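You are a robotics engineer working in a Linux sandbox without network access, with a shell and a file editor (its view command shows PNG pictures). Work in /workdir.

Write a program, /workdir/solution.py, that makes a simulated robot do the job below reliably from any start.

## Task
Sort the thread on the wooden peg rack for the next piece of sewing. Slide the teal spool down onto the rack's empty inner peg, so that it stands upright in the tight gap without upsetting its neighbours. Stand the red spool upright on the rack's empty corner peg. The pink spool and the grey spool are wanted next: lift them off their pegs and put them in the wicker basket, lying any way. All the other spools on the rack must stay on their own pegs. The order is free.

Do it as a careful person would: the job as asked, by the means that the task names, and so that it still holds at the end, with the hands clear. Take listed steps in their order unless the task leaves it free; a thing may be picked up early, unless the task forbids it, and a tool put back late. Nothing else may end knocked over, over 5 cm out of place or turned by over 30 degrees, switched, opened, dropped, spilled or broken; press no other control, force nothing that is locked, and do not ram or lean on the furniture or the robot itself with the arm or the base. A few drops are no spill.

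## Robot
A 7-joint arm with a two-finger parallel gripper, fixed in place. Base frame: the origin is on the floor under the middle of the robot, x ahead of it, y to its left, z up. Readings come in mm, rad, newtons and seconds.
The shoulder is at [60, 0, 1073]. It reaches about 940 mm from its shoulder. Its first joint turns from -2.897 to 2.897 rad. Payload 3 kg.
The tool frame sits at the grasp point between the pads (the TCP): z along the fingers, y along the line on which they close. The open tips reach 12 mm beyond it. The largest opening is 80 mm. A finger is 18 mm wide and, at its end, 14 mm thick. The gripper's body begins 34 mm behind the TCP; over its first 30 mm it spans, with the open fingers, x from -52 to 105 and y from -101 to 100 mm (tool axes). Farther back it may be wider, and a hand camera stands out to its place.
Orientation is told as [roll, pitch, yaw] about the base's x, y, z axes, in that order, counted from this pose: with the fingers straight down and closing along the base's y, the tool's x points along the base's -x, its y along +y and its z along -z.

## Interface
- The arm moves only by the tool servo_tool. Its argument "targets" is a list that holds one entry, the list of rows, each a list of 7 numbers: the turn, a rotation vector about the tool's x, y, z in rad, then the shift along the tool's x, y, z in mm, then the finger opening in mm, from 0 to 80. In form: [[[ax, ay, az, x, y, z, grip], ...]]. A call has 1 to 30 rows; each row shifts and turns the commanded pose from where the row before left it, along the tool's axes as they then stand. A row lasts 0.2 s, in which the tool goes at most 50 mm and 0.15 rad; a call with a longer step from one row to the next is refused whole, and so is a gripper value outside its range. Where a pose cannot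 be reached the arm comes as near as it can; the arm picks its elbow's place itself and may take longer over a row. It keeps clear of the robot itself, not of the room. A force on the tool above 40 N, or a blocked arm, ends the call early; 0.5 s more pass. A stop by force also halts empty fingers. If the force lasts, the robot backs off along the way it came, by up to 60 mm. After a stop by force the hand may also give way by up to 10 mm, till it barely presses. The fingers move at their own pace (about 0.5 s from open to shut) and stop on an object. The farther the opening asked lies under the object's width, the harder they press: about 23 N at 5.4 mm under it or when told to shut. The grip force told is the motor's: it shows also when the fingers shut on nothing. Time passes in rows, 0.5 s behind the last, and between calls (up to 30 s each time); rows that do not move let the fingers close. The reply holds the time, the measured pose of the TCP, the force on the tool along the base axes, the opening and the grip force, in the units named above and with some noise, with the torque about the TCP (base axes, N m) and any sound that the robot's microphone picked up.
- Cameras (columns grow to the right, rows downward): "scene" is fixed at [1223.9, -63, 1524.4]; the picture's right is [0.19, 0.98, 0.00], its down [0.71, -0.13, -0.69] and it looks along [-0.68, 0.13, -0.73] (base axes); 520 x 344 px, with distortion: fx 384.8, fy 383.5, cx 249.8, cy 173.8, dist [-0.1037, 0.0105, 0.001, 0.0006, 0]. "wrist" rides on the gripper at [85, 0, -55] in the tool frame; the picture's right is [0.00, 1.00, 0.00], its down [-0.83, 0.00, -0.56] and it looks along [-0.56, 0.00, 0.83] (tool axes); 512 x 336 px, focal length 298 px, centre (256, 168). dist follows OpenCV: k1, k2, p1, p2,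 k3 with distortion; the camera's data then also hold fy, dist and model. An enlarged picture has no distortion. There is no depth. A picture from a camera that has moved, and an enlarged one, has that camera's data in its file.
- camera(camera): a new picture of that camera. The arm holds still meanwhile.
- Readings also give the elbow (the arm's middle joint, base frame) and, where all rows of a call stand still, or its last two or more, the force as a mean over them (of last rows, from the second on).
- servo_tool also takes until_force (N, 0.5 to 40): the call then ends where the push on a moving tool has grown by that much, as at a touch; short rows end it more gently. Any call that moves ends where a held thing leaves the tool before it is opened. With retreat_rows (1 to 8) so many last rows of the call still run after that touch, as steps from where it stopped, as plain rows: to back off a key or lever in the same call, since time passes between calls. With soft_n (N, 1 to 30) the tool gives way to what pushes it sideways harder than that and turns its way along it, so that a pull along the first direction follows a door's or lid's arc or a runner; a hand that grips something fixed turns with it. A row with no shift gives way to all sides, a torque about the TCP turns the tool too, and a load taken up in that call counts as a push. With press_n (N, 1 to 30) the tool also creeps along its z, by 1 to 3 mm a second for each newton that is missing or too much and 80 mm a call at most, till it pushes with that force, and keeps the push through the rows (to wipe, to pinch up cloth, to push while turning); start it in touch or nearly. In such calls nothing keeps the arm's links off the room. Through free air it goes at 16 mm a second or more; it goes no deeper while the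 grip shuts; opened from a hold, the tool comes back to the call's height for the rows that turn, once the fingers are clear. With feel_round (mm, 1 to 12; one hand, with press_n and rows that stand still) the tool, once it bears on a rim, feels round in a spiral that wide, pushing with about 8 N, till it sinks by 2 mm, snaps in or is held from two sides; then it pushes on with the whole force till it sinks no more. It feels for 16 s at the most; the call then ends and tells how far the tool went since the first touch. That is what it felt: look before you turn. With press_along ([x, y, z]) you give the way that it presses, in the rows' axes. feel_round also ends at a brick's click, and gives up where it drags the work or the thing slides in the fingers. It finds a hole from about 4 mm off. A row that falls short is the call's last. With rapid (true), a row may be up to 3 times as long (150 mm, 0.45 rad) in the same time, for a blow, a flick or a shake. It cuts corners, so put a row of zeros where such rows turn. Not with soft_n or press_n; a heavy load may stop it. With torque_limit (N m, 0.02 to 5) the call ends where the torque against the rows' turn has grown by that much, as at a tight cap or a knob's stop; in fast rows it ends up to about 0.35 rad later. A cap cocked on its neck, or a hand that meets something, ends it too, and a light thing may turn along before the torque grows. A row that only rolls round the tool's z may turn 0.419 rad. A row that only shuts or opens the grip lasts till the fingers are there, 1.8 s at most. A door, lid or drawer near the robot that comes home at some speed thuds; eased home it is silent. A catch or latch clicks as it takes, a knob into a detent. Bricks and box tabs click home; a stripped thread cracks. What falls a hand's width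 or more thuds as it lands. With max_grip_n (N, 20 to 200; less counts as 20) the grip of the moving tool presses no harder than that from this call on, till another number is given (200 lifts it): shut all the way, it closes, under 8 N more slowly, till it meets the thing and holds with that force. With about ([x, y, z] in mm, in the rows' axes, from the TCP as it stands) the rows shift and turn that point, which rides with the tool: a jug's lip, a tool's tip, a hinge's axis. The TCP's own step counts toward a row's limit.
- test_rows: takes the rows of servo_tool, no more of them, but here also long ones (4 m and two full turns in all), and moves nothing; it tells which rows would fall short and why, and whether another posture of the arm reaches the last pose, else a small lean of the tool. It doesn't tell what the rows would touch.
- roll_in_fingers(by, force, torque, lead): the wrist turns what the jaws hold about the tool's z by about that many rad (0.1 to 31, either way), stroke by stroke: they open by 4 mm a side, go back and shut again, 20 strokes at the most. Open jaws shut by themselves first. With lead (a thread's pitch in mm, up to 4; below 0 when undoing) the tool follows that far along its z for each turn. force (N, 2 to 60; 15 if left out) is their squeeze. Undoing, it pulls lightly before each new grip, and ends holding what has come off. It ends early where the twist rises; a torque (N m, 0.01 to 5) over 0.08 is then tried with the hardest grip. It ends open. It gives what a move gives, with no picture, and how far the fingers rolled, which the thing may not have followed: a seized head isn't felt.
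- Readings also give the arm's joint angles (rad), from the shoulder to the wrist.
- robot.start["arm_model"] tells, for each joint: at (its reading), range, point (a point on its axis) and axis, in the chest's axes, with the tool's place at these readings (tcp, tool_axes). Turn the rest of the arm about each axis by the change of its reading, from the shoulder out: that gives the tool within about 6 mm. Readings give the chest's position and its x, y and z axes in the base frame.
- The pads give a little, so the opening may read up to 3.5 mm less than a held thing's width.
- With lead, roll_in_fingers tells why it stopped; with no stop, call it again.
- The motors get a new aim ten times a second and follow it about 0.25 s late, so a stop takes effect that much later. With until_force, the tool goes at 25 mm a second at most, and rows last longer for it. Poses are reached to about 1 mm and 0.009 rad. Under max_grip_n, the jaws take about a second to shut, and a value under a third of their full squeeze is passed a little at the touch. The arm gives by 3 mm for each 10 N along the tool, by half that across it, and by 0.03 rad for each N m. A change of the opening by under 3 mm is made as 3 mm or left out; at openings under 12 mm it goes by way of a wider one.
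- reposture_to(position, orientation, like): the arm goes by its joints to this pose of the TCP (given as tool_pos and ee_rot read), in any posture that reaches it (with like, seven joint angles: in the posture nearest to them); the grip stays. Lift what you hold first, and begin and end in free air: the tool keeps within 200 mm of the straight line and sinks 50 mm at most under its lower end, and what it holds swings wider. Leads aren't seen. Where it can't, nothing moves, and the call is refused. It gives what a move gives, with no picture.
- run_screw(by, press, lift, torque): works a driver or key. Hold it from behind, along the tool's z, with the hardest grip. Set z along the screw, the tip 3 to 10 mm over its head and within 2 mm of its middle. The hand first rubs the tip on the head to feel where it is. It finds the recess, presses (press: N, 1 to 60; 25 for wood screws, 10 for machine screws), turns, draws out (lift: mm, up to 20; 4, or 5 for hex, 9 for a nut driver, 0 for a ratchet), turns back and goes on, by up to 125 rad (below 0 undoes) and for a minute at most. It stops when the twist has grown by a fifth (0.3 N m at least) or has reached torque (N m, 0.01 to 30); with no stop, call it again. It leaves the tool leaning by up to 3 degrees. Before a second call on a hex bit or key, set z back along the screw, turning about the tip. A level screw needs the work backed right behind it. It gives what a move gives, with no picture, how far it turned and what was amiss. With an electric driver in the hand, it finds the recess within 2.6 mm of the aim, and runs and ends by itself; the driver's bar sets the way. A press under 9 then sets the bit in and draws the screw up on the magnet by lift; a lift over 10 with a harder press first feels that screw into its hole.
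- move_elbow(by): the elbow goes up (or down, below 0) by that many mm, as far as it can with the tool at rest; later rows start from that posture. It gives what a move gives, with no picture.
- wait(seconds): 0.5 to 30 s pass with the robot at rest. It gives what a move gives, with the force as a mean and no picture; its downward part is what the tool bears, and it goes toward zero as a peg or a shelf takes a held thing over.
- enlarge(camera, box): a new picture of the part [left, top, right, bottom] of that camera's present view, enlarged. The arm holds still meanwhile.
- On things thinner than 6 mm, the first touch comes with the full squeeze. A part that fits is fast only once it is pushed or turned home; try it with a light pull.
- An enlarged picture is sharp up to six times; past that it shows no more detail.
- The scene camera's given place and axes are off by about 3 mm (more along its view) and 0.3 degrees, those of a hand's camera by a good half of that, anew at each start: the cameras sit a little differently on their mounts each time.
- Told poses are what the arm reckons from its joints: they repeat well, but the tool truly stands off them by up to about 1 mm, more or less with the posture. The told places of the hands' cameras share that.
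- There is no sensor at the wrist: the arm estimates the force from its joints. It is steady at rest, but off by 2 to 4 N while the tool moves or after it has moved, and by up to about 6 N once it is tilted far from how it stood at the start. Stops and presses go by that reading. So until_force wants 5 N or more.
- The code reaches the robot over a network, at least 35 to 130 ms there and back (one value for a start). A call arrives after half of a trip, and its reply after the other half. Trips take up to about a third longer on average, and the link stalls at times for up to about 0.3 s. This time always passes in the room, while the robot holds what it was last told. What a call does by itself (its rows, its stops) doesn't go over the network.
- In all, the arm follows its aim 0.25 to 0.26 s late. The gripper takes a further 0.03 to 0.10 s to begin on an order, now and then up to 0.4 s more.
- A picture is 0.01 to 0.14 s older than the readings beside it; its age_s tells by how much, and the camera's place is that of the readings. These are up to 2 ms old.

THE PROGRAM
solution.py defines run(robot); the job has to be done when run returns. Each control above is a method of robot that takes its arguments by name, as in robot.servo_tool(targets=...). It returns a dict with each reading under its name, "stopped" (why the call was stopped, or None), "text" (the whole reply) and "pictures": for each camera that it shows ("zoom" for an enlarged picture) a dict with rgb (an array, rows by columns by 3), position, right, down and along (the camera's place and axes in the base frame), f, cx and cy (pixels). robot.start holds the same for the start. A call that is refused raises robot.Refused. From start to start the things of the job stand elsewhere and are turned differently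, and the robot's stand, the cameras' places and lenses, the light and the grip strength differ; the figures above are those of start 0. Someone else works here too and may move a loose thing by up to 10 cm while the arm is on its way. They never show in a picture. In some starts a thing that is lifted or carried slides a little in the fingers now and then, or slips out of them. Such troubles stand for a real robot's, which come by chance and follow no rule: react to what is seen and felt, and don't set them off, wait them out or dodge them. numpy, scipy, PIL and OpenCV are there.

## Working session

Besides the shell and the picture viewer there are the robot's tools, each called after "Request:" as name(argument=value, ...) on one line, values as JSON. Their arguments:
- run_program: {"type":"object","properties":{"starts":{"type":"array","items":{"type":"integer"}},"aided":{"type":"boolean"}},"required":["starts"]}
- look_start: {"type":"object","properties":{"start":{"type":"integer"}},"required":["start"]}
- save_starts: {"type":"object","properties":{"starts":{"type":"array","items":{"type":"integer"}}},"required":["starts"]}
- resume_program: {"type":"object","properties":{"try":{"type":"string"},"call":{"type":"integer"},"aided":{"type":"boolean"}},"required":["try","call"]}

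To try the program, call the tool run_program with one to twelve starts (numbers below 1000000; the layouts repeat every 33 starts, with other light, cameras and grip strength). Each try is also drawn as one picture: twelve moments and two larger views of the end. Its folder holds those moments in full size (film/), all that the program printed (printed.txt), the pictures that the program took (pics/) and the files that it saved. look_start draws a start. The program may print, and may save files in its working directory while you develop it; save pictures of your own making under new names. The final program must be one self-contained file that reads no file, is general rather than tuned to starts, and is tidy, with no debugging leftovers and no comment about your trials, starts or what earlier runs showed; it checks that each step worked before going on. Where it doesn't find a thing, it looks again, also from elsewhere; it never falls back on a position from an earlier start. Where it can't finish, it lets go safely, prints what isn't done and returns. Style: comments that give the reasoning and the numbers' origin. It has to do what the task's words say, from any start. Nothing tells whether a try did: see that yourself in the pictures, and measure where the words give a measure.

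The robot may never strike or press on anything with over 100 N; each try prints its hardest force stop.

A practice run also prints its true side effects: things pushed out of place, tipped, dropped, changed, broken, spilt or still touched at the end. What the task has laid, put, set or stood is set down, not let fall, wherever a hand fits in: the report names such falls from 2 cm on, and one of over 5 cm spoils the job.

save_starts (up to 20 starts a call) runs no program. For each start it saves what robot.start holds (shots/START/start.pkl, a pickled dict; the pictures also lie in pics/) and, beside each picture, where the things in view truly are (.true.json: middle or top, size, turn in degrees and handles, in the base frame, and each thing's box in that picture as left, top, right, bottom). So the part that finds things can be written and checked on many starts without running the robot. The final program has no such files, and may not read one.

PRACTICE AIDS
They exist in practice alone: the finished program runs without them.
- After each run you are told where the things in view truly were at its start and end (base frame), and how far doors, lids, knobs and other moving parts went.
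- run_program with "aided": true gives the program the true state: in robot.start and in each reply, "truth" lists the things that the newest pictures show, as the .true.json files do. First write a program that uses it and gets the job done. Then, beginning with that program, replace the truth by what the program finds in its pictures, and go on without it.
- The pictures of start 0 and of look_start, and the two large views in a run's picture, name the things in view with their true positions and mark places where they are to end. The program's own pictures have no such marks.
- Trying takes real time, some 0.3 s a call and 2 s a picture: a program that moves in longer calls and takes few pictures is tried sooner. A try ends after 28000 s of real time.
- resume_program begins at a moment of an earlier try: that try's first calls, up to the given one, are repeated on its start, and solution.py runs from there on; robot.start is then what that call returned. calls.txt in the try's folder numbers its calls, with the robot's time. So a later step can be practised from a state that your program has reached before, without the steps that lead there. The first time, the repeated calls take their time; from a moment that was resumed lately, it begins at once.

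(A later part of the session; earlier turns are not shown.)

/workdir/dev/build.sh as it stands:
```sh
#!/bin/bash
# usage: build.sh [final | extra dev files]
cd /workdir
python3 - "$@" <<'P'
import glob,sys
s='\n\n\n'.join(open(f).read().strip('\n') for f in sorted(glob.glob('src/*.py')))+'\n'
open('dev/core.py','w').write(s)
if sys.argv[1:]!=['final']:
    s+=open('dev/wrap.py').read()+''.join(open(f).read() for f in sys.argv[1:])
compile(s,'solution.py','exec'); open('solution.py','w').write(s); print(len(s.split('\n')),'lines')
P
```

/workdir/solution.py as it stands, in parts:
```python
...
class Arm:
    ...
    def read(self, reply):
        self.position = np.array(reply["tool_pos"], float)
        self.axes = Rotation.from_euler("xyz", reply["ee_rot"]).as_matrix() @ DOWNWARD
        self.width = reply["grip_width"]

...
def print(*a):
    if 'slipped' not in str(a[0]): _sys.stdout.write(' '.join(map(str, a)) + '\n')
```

```bash
cd /workdir; dev/build.sh final; awk 'length>106 {print FILENAME":"FNR": "length}' src/*.py | tr '\n' ' '; echo; awk '{print length}' solution.py | sort -n | tail -3; python3 - <<'P'
import ast,re,collections
s=open('solution.py').read(); t=ast.parse(s)
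names=collections.Counter()
for n in ast.walk(t):
    if isinstance(n,ast.Name) and isinstance(n.ctx,ast.Load): names[n.id]+=1
    if isinstance(n,ast.Attribute) and isinstance(n.ctx,ast.Load): names[n.attr]+=1
defs=[n.name for n in ast.walk(t) if isinstance(n,(ast.FunctionDef,ast.ClassDef))]
defs+=[x.id for n in t.body if isinstance(n,ast.Assign) for tg in n.targets for x in ast.walk(tg) if isinstance(x,ast.Name)]
defs+=[(a.asname or a.name) for n in t.body if isinstance(n,(ast.Import,ast.ImportFrom)) for a in n.names]
print('unused',[d for d in defs if not names[d] and not d.startswith('__')])
for f in ast.walk(t):
    if isinstance(f,ast.FunctionDef):
        st={x.id for x in ast.walk(f) if isinstance(x,ast.Name) and isinstance(x.ctx,ast.Store)}|{a.arg for a in f.args.args}
        ld={x.id for x in ast.walk(f) if isinstance(x,ast.Name) and isinstance(x.ctx,ast.Load)}
        u=st-ld-{'_','self'}
        if u: print(f.name,u)
P
grep -n -i "start\b\|trial\|tried\|debug\|earlier\|truth" solution.py | grep "#\|\"\"\"" 
```

```text
1778 lines
src/c_fit.py:9: 107 src/c_fit.py:61: 109 src/c_fit.py:63: 108 src/c_fit.py:64: 109 src/c_fit.py:120: 110 src/g_eyes.py:69: 109 src/g_eyes.py:88: 107 src/g_eyes.py:294: 109 
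109
109
110
unused ['run']
602:    # Blobs of the thread's colour are tried standing, lying and leaning, from low down on the
715:    """Poses along a straight move, at most `step` mm and 0.12 rad apart, the start left out."""
1571:        scene = View(self.robot.start["pictures"]["scene"])     # later on the arm hides more of it
```

Request:
run_program(starts=[100,101,102,103,104,105,106,107,108,109,110])

```text
start 100: the program ran to its end; ended at 236 s after 166 calls; force stops 0; side effects: none; picture: runs/029_start100/film.png
truly, at the start (base frame, mm): thread spool middle [784.0, -108.0, 774.0], turned -164.0 degrees; front free rack peg top [740.0, 62.0, 764.0], turned -45.0 degrees; thread spool middle [518.0, 124.0, 774.0], turned -73.0 degrees; back free rack peg top [688.0, 179.0, 764.0], turned -45.0 degrees; thread spool middle [655.0, 146.0, 788.0], turned -165.0 degrees; sewing basket middle [295.0, 375.0, 800.0], turned -40.0 degrees; thread spool middle [797.0, 5.0, 788.0], turned 35.0 degrees; thread spool middle [712.0, 90.0, 788.0], turned -85.0 degrees; thread spool middle [769.0, 33.0, 788.0], turned -5.0 degrees; thread spool middle [684.0, 118.0, 788.0], turned -125.0 degrees; thread spool middle [716.0, 151.0, 788.0], turned -5.0 degrees; thread spool middle [745.0, 122.0, 788.0], turned 35.0 degrees; thread spool middle [773.0, 94.0, 788.0], turned 75.0 degrees; thread rack middle [742.0, 92.0, 776.0], turned -45.0 degrees; thread spool middle [801.0, 66.0, 788.0], turned 115.0 degrees; thread spool middle [829.0, 37.0, 788.0], turned 155.0 degrees
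truly, at the end (base frame, mm): thread spool middle [741.0, 61.0, 788.0], turned -33.0 degrees; front free rack peg top [741.0, 61.0, 764.0], turned -45.0 degrees; thread spool middle [688.0, 178.0, 788.0], turned -18.0 degrees; back free rack peg top [688.0, 178.0, 764.0], turned -45.0 degrees; thread spool middle [332.0, 404.0, 782.0], turned 72.0 degrees; sewing basket middle [295.0, 375.0, 800.0], turned -40.0 degrees; thread spool middle [241.0, 357.0, 782.0], turned -18.0 degrees; thread spool middle [712.0, 89.0, 788.0], turned -85.0 degrees; thread spool middle [769.0, 33.0, 788.0], turned -5.0 degrees; thread spool middle [301.0, 351.0, 782.0], turned -83.0 degrees; thread spool middle [264.0, 417.0, 782.0], turned -130.0 degrees; stubby screwdriver middle [409.0, 564.0, 766.0], turned 127.0 degrees; lint brush middle [448.0, 598.0, 753.0], turned -31.0 degrees; tailors chalk middle [630.0, 371.0, 753.0], turned -20.0 degrees; straight stitch foot middle [543.0, 635.0, 756.0], turned -56.0 degrees; accessory tray middle [509.0, 672.0, 756.0], turned -42.0 degrees
truly, parts that move: speed pedal turns from 0 (shut) to 8 (open) degrees: -0 at the start, -0 to -0 on the way, -0 at the end
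All four spools are in their places.

start 101: the program ran to its end; ended at 255 s after 181 calls; force stops 0; side effects: none; picture: runs/029_start101/film.png
truly, at the start (base frame, mm): thread spool middle [592.0, -8.0, 774.0], turned -17.0 degrees; front free rack peg top [670.0, 62.0, 764.0], turned -45.0 degrees; thread spool middle [658.0, -103.0, 774.0], turned 70.0 degrees; back free rack peg top [617.0, 179.0, 764.0], turned -45.0 degrees; thread spool middle [585.0, 146.0, 788.0], turned -165.0 degrees; sewing basket middle [354.0, 325.0, 800.0], turned -45.0 degrees; thread spool middle [726.0, 5.0, 788.0], turned 35.0 degrees; thread spool middle [641.0, 90.0, 788.0], turned -85.0 degrees; thread spool middle [698.0, 33.0, 788.0], turned -5.0 degrees
truly, at the end (base frame, mm): thread spool middle [671.0, 60.0, 788.0], turned 108.0 degrees; front free rack peg top [671.0, 60.0, 764.0], turned -45.0 degrees; thread spool middle [618.0, 176.0, 788.0], turned 142.0 degrees; back free rack peg top [618.0, 177.0, 764.0], turned -45.0 degrees; thread spool middle [396.0, 351.0, 782.0], turned 67.0 degrees; sewing basket middle [354.0, 325.0, 800.0], turned -45.0 degrees; thread spool middle [298.0, 314.0, 782.0], turned 58.0 degrees; thread spool middle [642.0, 88.0, 788.0], turned -85.0 degrees; thread spool middle [699.0, 32.0, 788.0], turned -5.0 degrees; thread spool middle [327.0, 369.0, 782.0], turned -135.0 degrees; thread spool middle [357.0, 301.0, 782.0], turned -88.0 degrees; stubby screwdriver middle [338.0, 564.0, 766.0], turned 127.0 degrees; tailors chalk middle [560.0, 371.0, 753.0], turned -20.0 degrees; lint brush middle [377.0, 598.0, 753.0], turned -31.0 degrees; thread spool middle [614.0, 116.0, 788.0], turned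 -125.0 degrees; thread spool middle [646.0, 149.0, 788.0], turned -5.0 degrees
truly, parts that move: speed pedal turns from 0 (shut) to 8 (open) degrees: -0 at the start, -0 to -0 on the way, -0 at the end
the red spool slipped out of the fingers
All four spools are in their places.

start 102: the program ran to its end; ended at 234 s after 156 calls; force stops 0; side effects: none; picture: runs/029_start102/film.png
truly, at the start (base frame, mm): thread spool middle [426.0, 414.0, 774.0], turned -6.0 degrees; front free rack peg top [430.0, 517.0, 764.0], turned 0.0 degrees; thread spool middle [365.0, 425.0, 774.0], turned -13.0 degrees; back free rack peg top [310.0, 563.0, 764.0], turned 0.0 degrees; thread spool middle [310.0, 517.0, 788.0], turned -120.0 degrees; sewing basket middle [20.0, 480.0, 800.0], turned 0.0 degrees; thread spool middle [510.0, 517.0, 788.0], turned 80.0 degrees; thread spool middle [390.0, 517.0, 788.0], turned -40.0 degrees; thread spool middle [470.0, 517.0, 788.0], turned 40.0 degrees; thread spool middle [40.0, 465.0, 782.0], turned -43.0 degrees; thread spool middle [-30.0, 492.0, 782.0], turned -90.0 degrees; stubby screwdriver middle [-160.0, 638.0, 766.0], turned 172.0 degrees
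truly, at the end (base frame, mm): thread spool middle [430.0, 516.0, 788.0], turned -67.0 degrees; front free rack peg top [431.0, 517.0, 764.0], turned 0.0 degrees; thread spool middle [310.0, 563.0, 788.0], turned 35.0 degrees; back free rack peg top [310.0, 562.0, 764.0], turned 0.0 degrees; thread spool middle [31.0, 532.0, 782.0], turned 110.0 degrees; sewing basket middle [20.0, 480.0, 800.0], turned 0.0 degrees; thread spool middle [-11.0, 433.0, 782.0], turned 22.0 degrees; thread spool middle [391.0, 517.0, 788.0], turned -40.0 degrees; thread spool middle [471.0, 517.0, 788.0], turned 40.0 degrees; thread spool middle [-30.0, 492.0, 782.0], turned -90.0 degrees; thread spool middle [40.0, 465.0, 782.0], turned -43.0 degrees; stubby screwdriver middle [-160.0, 638.0, 766.0], turned 172.0 degrees; tailors chalk middle [134.0, 658.0, 753.0], turned 25.0 degrees; lint brush middle [-156.0, 690.0, 753.0], turned 14.0 degrees; empty bobbin middle [24.0, 784.0, 760.0], turned 124.0 degrees; empty bobbin middle [-14.0, 787.0, 760.0], turned 93.0 degrees
truly, parts that move: speed pedal turns from 0 (shut) to 8 (open) degrees: -0 at the start, -0 to -0 on the way, -0 at the end
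All four spools are in their places.

start 103: the program ran to its end; ended at 432 s after 275 calls; force stops 0; side effects: none; picture: runs/029_start103/film.png
truly, at the start (base frame, mm): thread spool middle [699.0, -45.0, 774.0], turned 130.0 degrees; front free rack peg top [740.0, 133.0, 764.0], turned -45.0 degrees; thread spool middle [637.0, 84.0, 774.0], turned 150.0 degrees; back free rack peg top [688.0, 250.0, 764.0], turned -45.0 degrees; thread spool middle [655.0, 217.0, 788.0], turned -165.0 degrees; sewing basket middle [350.0, 387.0, 800.0], turned -45.0 degrees; thread spool middle [797.0, 76.0, 788.0], turned 35.0 degrees; thread spool middle [712.0, 161.0, 788.0], turned -85.0 degrees; thread spool middle [769.0, 104.0, 788.0], turned -5.0 degrees; thread spool middle [323.0, 431.0, 782.0], turned -135.0 degrees; thread spool middle [353.0, 362.0, 782.0], turned -88.0 degrees; stubby screwdriver middle [408.0, 635.0, 766.0], turned 127.0 degrees
truly, at the end (base frame, mm): thread spool middle [741.0, 134.0, 788.0], turned 55.0 degrees; front free rack peg top [741.0, 134.0, 764.0], turned -45.0 degrees; thread spool middle [688.0, 251.0, 788.0], turned -152.0 degrees; thread spool middle [392.0, 416.0, 782.0], turned -26.0 degrees; sewing basket middle [350.0, 387.0, 800.0], turned -45.0 degrees; thread spool middle [295.0, 377.0, 782.0], turned 51.0 degrees; thread spool middle [712.0, 162.0, 788.0], turned -85.0 degrees; thread spool middle [770.0, 107.0, 788.0], turned -4.0 degrees; thread spool middle [323.0, 431.0, 782.0], turned -135.0 degrees; thread spool middle [353.0, 362.0, 782.0], turned -88.0 degrees; stubby screwdriver middle [408.0, 635.0, 766.0], turned 127.0 degrees; lint brush middle [448.0, 669.0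, 753.0], turned -31.0 degrees; tailors chalk middle [630.0, 442.0, 753.0], turned -20.0 degrees; empty bobbin middle [617.0, 637.0, 760.0], turned 48.0 degrees; straight stitch foot middle [543.0, 706.0, 756.0], turned -56.0 degrees; empty bobbin middle [642.0, 608.0, 760.0], turned 79.0 degrees
truly, parts that move: speed pedal turns from 0 (shut) to 8 (open) degrees: -0 at the start, -0 to -0 on the way, -0 at the end
the red spool slipped out of the fingers
the red spool slipped out of the fingers
the pink spool slipped out of the fingers
All four spools are in their places.

start 104: the program ran to its end; ended at 340 s after 240 calls; force stops 0; side effects: none; picture: runs/029_start104/film.png
truly, at the start (base frame, mm): thread spool middle [751.0, -56.0, 774.0], turned 36.0 degrees; front free rack peg top [670.0, 62.0, 764.0], turned -45.0 degrees; thread spool middle [604.0, -87.0, 774.0], turned -96.0 degrees; back free rack peg top [617.0, 179.0, 764.0], turned -45.0 degrees; thread spool middle [585.0, 147.0, 788.0], turned -165.0 degrees; sewing basket middle [271.0, 389.0, 800.0], turned 146.0 degrees; thread spool middle [726.0, 5.0, 788.0], turned 35.0 degrees; thread spool middle [641.0, 90.0, 788.0], turned -85.0 degrees; thread spool middle [698.0, 34.0, 788.0], turned -5.0 degrees; thread spool middle [263.0, 413.0, 782.0], turned 103.0 degrees; thread spool middle [306.0, 351.0, 782.0], turned 56.0 degrees; stubby screwdriver middle [338.0, 564.0, 766.0], turned 127.0 degrees; lint brush middle [377.0, 598.0, 753.0], turned -31.0 degrees
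truly, at the end (base frame, mm): thread spool middle [669.0, 63.0, 788.0], turned -43.0 degrees; front free rack peg top [670.0, 63.0, 764.0], turned -45.0 degrees; thread spool middle [618.0, 180.0, 788.0], turned -78.0 degrees; back free rack peg top [618.0, 180.0, 764.0], turned -45.0 degrees; thread spool middle [233.0, 355.0, 782.0], turned 139.0 degrees; sewing basket middle [271.0, 389.0, 800.0], turned 146.0 degrees; thread spool middle [322.0, 415.0, 782.0], turned -56.0 degrees; thread spool middle [642.0, 91.0, 788.0], turned -85.0 degrees; thread spool middle [698.0, 34.0, 788.0], turned -5.0 degrees; thread spool middle [263.0, 413.0, 782.0], turned 103.0 degrees; thread spool middle [306.0, 351.0, 782.0], turned 56.0 degrees; stubby screwdriver middle [338.0, 564.0, 766.0], turned 127.0 degrees; lint brush middle [377.0, 598.0, 753.0], turned -31.0 degrees; tailors chalk middle [560.0, 371.0, 753.0], turned -20.0 degrees; empty bobbin middle [546.0, 566.0, 760.0], turned 48.0 degrees; straight stitch foot middle [472.0, 635.0, 756.0], turned -56.0 degrees
truly, parts that move: speed pedal turns from 0 (shut) to 8 (open) degrees: -0 at the start, -0 to -0 on the way, -0 at the end
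the pink spool slipped out of the fingers
the grey spool slipped out of the fingers
All four spools are in their places.

start 105: the program ran to its end; ended at 314 s after 244 calls; force stops 0; side effects: none; picture: runs/029_start105/film.png
truly, at the start (base frame, mm): thread spool middle [499.0, 374.0, 774.0], turned -47.0 degrees; front free rack peg top [430.0, 517.0, 764.0], turned 0.0 degrees; thread spool middle [404.0, 392.0, 774.0], turned -126.0 degrees; back free rack peg top [310.0, 563.0, 764.0], turned 0.0 degrees; thread spool middle [310.0, 517.0, 788.0], turned -120.0 degrees; sewing basket middle [6.0, 431.0, 800.0], turned 3.0 degrees; thread spool middle [510.0, 517.0, 788.0], turned 80.0 degrees; thread spool middle [390.0, 517.0, 788.0], turned -40.0 degrees; thread spool middle [470.0, 517.0, 788.0], turned 40.0 degrees; thread spool middle [350.0, 517.0, 788.0], turned -80.0 degrees; thread spool middle [350.0, 563.0, 788.0], turned 40.0 degrees; thread spool middle [390.0, 563.0, 788.0], turned 80.0 degrees; thread spool middle [430.0, 563.0, 788.0], turned 120.0 degrees; thread spool middle [470.0, 563.0, 788.0], turned 160.0 degrees; thread rack middle [410.0, 540.0, 776.0], turned 0.0 degrees; thread spool middle [510.0, 563.0, 788.0], turned -160.0 degrees
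truly, at the end (base frame, mm): thread spool middle [430.0, 519.0, 788.0], turned 55.0 degrees; front free rack peg top [430.0, 519.0, 764.0], turned 0.0 degrees; thread spool middle [310.0, 566.0, 788.0], turned -62.0 degrees; back free rack peg top [310.0, 566.0, 764.0], turned 0.0 degrees; thread spool middle [70.0, 466.0, 782.0], turned -52.0 degrees; sewing basket middle [6.0, 431.0, 800.0], turned 3.0 degrees; thread spool middle [3.0, 484.0, 782.0], turned -162.0 degrees; thread spool middle [390.0, 519.0, 788.0], turned -40.0 degrees; thread spool middle [470.0, 519.0, 788.0], turned 40.0 degrees; thread spool middle [-44.0, 441.0, 782.0], turned -87.0 degrees; thread spool middle [27.0, 417.0, 782.0], turned -40.0 degrees; stubby screwdriver middle [-160.0, 638.0, 766.0], turned 172.0 degrees; tailors chalk middle [134.0, 658.0, 753.0], turned 25.0 degrees; lint brush middle [-156.0, 690.0, 753.0], turned 14.0 degrees; empty bobbin middle [24.0, 784.0, 760.0], turned 124.0 degrees; bobbin middle [62.0, 781.0, 760.0], turned 155.0 degrees
truly, parts that move: speed pedal turns from 0 (shut) to 8 (open) degrees: -0 at the start, -0 to -0 on the way, -0 at the end
the teal spool slipped out of the fingers
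the red spool slipped out of the fingers
the pink spool slipped out of the fingers
the pink spool slipped out of the fingers
the pink spool slipped out of the fingers
All four spools are in their places.

start 106: the program ran to its end; ended at 230 s after 157 calls; force stops 0; side effects: none; picture: runs/029_start106/film.png
truly, at the start (base frame, mm): thread spool middle [459.0, 432.0, 774.0], turned 126.0 degrees; front free rack peg top [380.0, 567.0, 764.0], turned 0.0 degrees; thread spool middle [495.0, 506.0, 774.0], turned -70.0 degrees; back free rack peg top [260.0, 613.0, 764.0], turned 0.0 degrees; thread spool middle [260.0, 567.0, 788.0], turned -120.0 degrees; sewing basket middle [11.0, 515.0, 800.0], turned 3.0 degrees; thread spool middle [460.0, 567.0, 788.0], turned 80.0 degrees; thread spool middle [340.0, 567.0, 788.0], turned -40.0 degrees; thread spool middle [420.0, 567.0, 788.0], turned 40.0 degrees; thread spool middle [32.0, 501.0, 782.0], turned -40.0 degrees; thread spool middle [-39.0, 525.0, 782.0], turned -87.0 degrees; thread spool middle [300.0, 567.0, 788.0], turned -80.0 degrees; thread spool middle [300.0, 613.0, 788.0], turned 40.0 degrees; thread spool middle [340.0, 613.0, 788.0], turned 80.0 degrees
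truly, at the end (base frame, mm): thread spool middle [380.0, 567.0, 788.0], turned 76.0 degrees; front free rack peg top [380.0, 567.0, 764.0], turned 0.0 degrees; thread spool middle [260.0, 614.0, 788.0], turned -91.0 degrees; back free rack peg top [260.0, 613.0, 764.0], turned 0.0 degrees; thread spool middle [19.0, 564.0, 782.0], turned 113.0 degrees; sewing basket middle [11.0, 515.0, 800.0], turned 3.0 degrees; thread spool middle [-17.0, 468.0, 782.0], turned 32.0 degrees; thread spool middle [340.0, 567.0, 788.0], turned -40.0 degrees; thread spool middle [420.0, 567.0, 788.0], turned 40.0 degrees; thread spool middle [-39.0, 525.0, 782.0], turned -87.0 degrees; thread spool middle [32.0, 501.0, 782.0], turned -40.0 degrees; tailors chalk middle [84.0, 708.0, 753.0], turned 25.0 degrees; stubby screwdriver middle [-210.0, 688.0, 766.0], turned 172.0 degrees; thread spool middle [300.0, 567.0, 788.0], turned -80.0 degrees; lint brush middle [-206.0, 740.0, 753.0], turned 14.0 degrees; thread spool middle [300.0, 613.0, 788.0], turned 40.0 degrees
truly, parts that move: speed pedal turns from 0 (shut) to 8 (open) degrees: -0 at the start, -0 to -0 on the way, -0 at the end
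All four spools are in their places.

start 107: the program ran to its end; ended at 240 s after 161 calls; force stops 0; side effects: none; picture: runs/029_start107/film.png
truly, at the start (base frame, mm): thread spool middle [723.0, -7.0, 774.0], turned 36.0 degrees; front free rack peg top [705.0, 168.0, 764.0], turned -45.0 degrees; thread spool middle [684.0, 38.0, 774.0], turned 49.0 degrees; back free rack peg top [653.0, 285.0, 764.0], turned -45.0 degrees; thread spool middle [620.0, 253.0, 788.0], turned -165.0 degrees; sewing basket middle [334.0, 448.0, 800.0], turned 145.0 degrees; thread spool middle [762.0, 111.0, 788.0], turned 35.0 degrees; thread spool middle [677.0, 196.0, 788.0], turned -85.0 degrees; thread spool middle [733.0, 140.0, 788.0], turned -5.0 degrees; thread spool middle [368.0, 410.0, 782.0], turned 55.0 degrees; thread spool middle [326.0, 472.0, 782.0], turned 102.0 degrees
truly, at the end (base frame, mm): thread spool middle [706.0, 167.0, 788.0], turned 126.0 degrees; front free rack peg top [705.0, 168.0, 764.0], turned -45.0 degrees; thread spool middle [653.0, 284.0, 788.0], turned 99.0 degrees; back free rack peg top [653.0, 285.0, 764.0], turned -45.0 degrees; thread spool middle [299.0, 413.0, 782.0], turned -104.0 degrees; sewing basket middle [334.0, 448.0, 800.0], turned 145.0 degrees; thread spool middle [380.0, 476.0, 782.0], turned -85.0 degrees; thread spool middle [677.0, 196.0, 788.0], turned -85.0 degrees; thread spool middle [734.0, 139.0, 788.0], turned -5.0 degrees; thread spool middle [326.0, 472.0, 782.0], turned 102.0 degrees; thread spool middle [368.0, 410.0, 782.0], turned 55.0 degrees; stubby screwdriver middle [373.0, 670.0, 766.0], turned 127.0 degrees; tailors chalk middle [595.0, 477.0, 753.0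], turned -20.0 degrees; lint brush middle [413.0, 704.0, 753.0], turned -31.0 degrees; empty bobbin middle [581.0, 673.0, 760.0], turned 48.0 degrees; empty bobbin middle [606.0, 644.0, 760.0], turned 79.0 degrees
truly, parts that move: speed pedal turns from 0 (shut) to 8 (open) degrees: -0 at the start, -0 to -0 on the way, -0 at the end
All four spools are in their places.

start 108: the program ran to its end; ended at 230 s after 157 calls; force stops 0; side effects: none; picture: runs/029_start108/film.png
truly, at the start (base frame, mm): thread spool middle [623.0, 457.0, 774.0], turned -95.0 degrees; front free rack peg top [430.0, 567.0, 764.0], turned 0.0 degrees; thread spool middle [248.0, 535.0, 774.0], turned 5.0 degrees; back free rack peg top [310.0, 613.0, 764.0], turned 0.0 degrees; thread spool middle [310.0, 567.0, 788.0], turned -120.0 degrees; sewing basket middle [24.0, 475.0, 800.0], turned 0.0 degrees; thread spool middle [510.0, 567.0, 788.0], turned 80.0 degrees; thread spool middle [390.0, 567.0, 788.0], turned -40.0 degrees; thread spool middle [470.0, 567.0, 788.0], turned 40.0 degrees; thread spool middle [350.0, 567.0, 788.0], turned -80.0 degrees; thread spool middle [390.0, 613.0, 788.0], turned 80.0 degrees; thread spool middle [350.0, 613.0, 788.0], turned 40.0 degrees; thread spool middle [430.0, 613.0, 788.0], turned 120.0 degrees; thread spool middle [470.0, 613.0, 788.0], turned 160.0 degrees; thread rack middle [410.0, 590.0, 776.0], turned 0.0 degrees
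truly, at the end (base frame, mm): thread spool middle [430.0, 567.0, 788.0], turned -145.0 degrees; front free rack peg top [430.0, 567.0, 764.0], turned 0.0 degrees; thread spool middle [310.0, 614.0, 788.0], turned -74.0 degrees; back free rack peg top [310.0, 613.0, 764.0], turned 0.0 degrees; thread spool middle [35.0, 525.0, 782.0], turned 110.0 degrees; sewing basket middle [24.0, 475.0, 800.0], turned -1.0 degrees; thread spool middle [-7.0, 428.0, 782.0], turned 129.0 degrees; thread spool middle [390.0, 567.0, 788.0], turned -40.0 degrees; thread spool middle [470.0, 567.0, 788.0], turned 40.0 degrees; thread spool middle [-26.0, 487.0, 782.0], turned -91.0 degrees; thread spool middle [44.0, 460.0, 782.0], turned -44.0 degrees; stubby screwdriver middle [-160.0, 688.0, 766.0], turned 172.0 degrees; tailors chalk middle [134.0, 708.0, 753.0], turned 25.0 degrees; lint brush middle [-156.0, 740.0, 753.0], turned 14.0 degrees; thread spool middle [350.0, 567.0, 788.0], turned -80.0 degrees; thread spool middle [350.0, 613.0, 788.0], turned 40.0 degrees
All four spools are in their places.

start 109: the program ran to its end; ended at 222 s after 158 calls; force stops 0; side effects: none; picture: runs/029_start109/film.png
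truly, at the start (base frame, mm): thread spool middle [619.0, 497.0, 774.0], turned -20.0 degrees; front free rack peg top [380.0, 517.0, 764.0], turned 0.0 degrees; thread spool middle [336.0, 390.0, 774.0], turned 94.0 degrees; back free rack peg top [260.0, 563.0, 764.0], turned 0.0 degrees; thread spool middle [260.0, 517.0, 788.0], turned -120.0 degrees; sewing basket middle [53.0, 428.0, 800.0], turned -175.0 degrees; thread spool middle [460.0, 517.0, 788.0], turned 80.0 degrees; thread spool middle [340.0, 517.0, 788.0], turned -40.0 degrees; thread spool middle [420.0, 517.0, 788.0], turned 40.0 degrees; thread spool middle [104.0, 420.0, 782.0], turned 95.0 degrees; thread spool middle [32.0, 441.0, 782.0], turned 142.0 degrees; thread spool middle [300.0, 517.0, 788.0], turned -80.0 degrees; thread spool middle [300.0, 563.0, 788.0], turned 40.0 degrees; thread spool middle [340.0, 563.0, 788.0], turned 80.0 degrees; thread spool middle [380.0, 563.0, 788.0], turned 120.0 degrees; thread rack middle [360.0, 540.0, 776.0], turned 0.0 degrees
truly, at the end (base frame, mm): thread spool middle [381.0, 518.0, 788.0], turned 19.0 degrees; front free rack peg top [380.0, 518.0, 764.0], turned 0.0 degrees; thread spool middle [261.0, 564.0, 788.0], turned -176.0 degrees; thread spool middle [49.0, 380.0, 782.0], turned -75.0 degrees; sewing basket middle [53.0, 428.0, 800.0], turned -175.0 degrees; thread spool middle [72.0, 477.0, 782.0], turned -46.0 degrees; thread spool middle [340.0, 517.0, 788.0], turned -40.0 degrees; thread spool middle [420.0, 518.0, 788.0], turned 40.0 degrees; thread spool middle [32.0, 441.0, 782.0], turned 142.0 degrees; thread spool middle [104.0, 421.0, 782.0], turned 95.0 degrees; tailors chalk middle [84.0, 658.0, 753.0], turned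 25.0 degrees; thread spool middle [300.0, 517.0, 788.0], turned -80.0 degrees; thread spool middle [300.0, 563.0, 788.0], turned 40.0 degrees; thread spool middle [340.0, 563.0, 788.0], turned 80.0 degrees; speed pedal middle [230.0, 729.0, 779.0], turned to -0.0 degrees (shut 0.0, open 8.0); thread rack middle [360.0, 541.0, 776.0], turned 0.0 degrees
truly, parts that move: speed pedal turns from 0 (shut) to 8 (open) degrees: -0 at the start, -0 to -0 on the way, -0 at the end
All four spools are in their places.

start 110: the program ran to its end; ended at 214 s after 157 calls; force stops 0; side effects: none; picture: runs/029_start110/film.png
truly, at the start (base frame, mm): thread spool middle [555.0, 469.0, 774.0], turned -42.0 degrees; front free rack peg top [430.0, 567.0, 764.0], turned 0.0 degrees; thread spool middle [309.0, 435.0, 774.0], turned -180.0 degrees; back free rack peg top [310.0, 613.0, 764.0], turned 0.0 degrees; thread spool middle [310.0, 567.0, 788.0], turned -120.0 degrees; sewing basket middle [90.0, 552.0, 800.0], turned 179.0 degrees; thread spool middle [510.0, 567.0, 788.0], turned 80.0 degrees; thread spool middle [390.0, 567.0, 788.0], turned -40.0 degrees; thread spool middle [470.0, 567.0, 788.0], turned 40.0 degrees; thread spool middle [140.0, 539.0, 782.0], turned 89.0 degrees; thread spool middle [70.0, 567.0, 782.0], turned 136.0 degrees; thread spool middle [350.0, 567.0, 788.0], turned -80.0 degrees; tailors chalk middle [134.0, 708.0, 753.0], turned 25.0 degrees; thread spool middle [350.0, 613.0, 788.0], turned 40.0 degrees; thread spool middle [390.0, 613.0, 788.0], turned 80.0 degrees; stubby screwdriver middle [-160.0, 688.0, 766.0], turned 172.0 degrees
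truly, at the end (base frame, mm): thread spool middle [430.0, 567.0, 788.0], turned -91.0 degrees; front free rack peg top [430.0, 567.0, 764.0], turned 0.0 degrees; thread spool middle [311.0, 614.0, 788.0], turned -79.0 degrees; back free rack peg top [310.0, 614.0, 764.0], turned 0.0 degrees; thread spool middle [79.0, 505.0, 782.0], turned 151.0 degrees; sewing basket middle [90.0, 552.0, 800.0], turned 179.0 degrees; thread spool middle [120.0, 602.0, 782.0], turned -151.0 degrees; thread spool middle [390.0, 567.0, 788.0], turned -40.0 degrees; thread spool middle [470.0, 567.0, 788.0], turned 40.0 degrees; thread spool middle [140.0, 539.0, 782.0], turned 89.0 degrees; thread spool middle [70.0, 567.0, 782.0], turned 136.0 degrees; tailors chalk middle [134.0, 708.0, 753.0], turned 25.0 degrees; thread spool middle [350.0, 567.0, 788.0], turned -80.0 degrees; thread spool middle [350.0, 613.0, 788.0], turned 40.0 degrees; speed pedal middle [280.0, 779.0, 779.0], turned to -0.0 degrees (shut 0.0, open 8.0); foot control middle [280.0, 775.0, 757.0], turned 0.0 degrees
truly, parts that move: speed pedal turns from 0 (shut) to 8 (open) degrees: -0 at the start, -0 to -0 on the way, -0 at the end
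All four spools are in their places.
```

View /workdir/runs/029_start103/film.png

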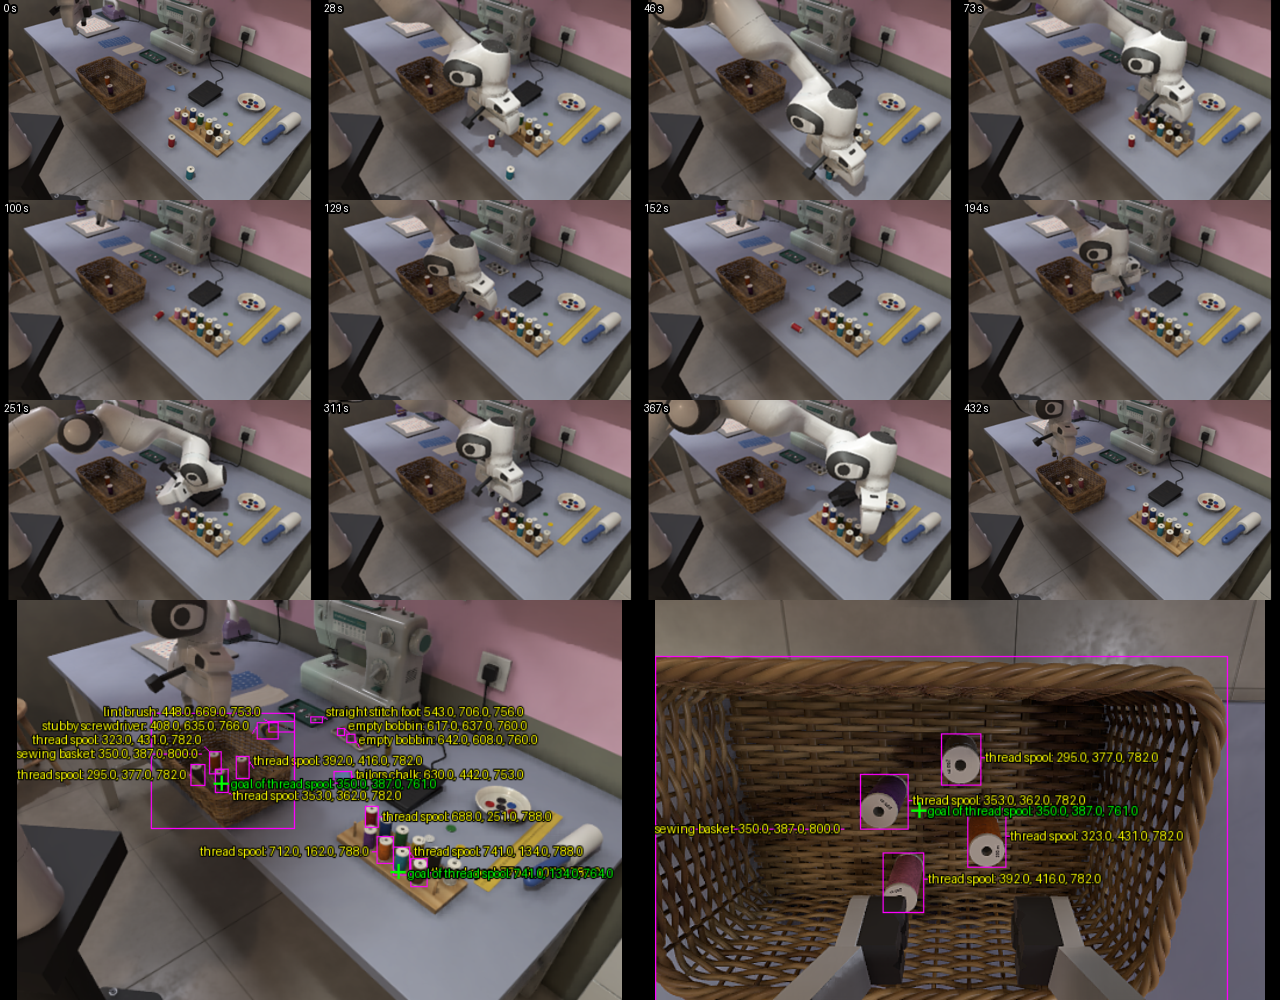

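```bash
cd /workdir; ls runs/029_start103 runs/029_start103/film; ls runs/029_start103/pics | tail -8; cat runs/029_start103/printed.txt
```

```text
runs/029_start103:
calls.txt
film
film.png
pics
printed.txt
solution.py

runs/029_start103/film:
00_0s.png
01_28s.png
02_46s.png
03_73s.png
04_100s.png
05_129s.png
06_152s.png
07_194s.png
08_251s.png
09_311s.png
10_367s.png
11_432s.png
308_wrist.json
308_wrist.png
309_zoom.json
309_zoom.png
313_wrist.json
313_wrist.png
314_zoom.json
314_zoom.png
the red spool slipped out of the fingers
the red spool slipped out of the fingers
the pink spool slipped out of the fingers
All four spools are in their places.
```

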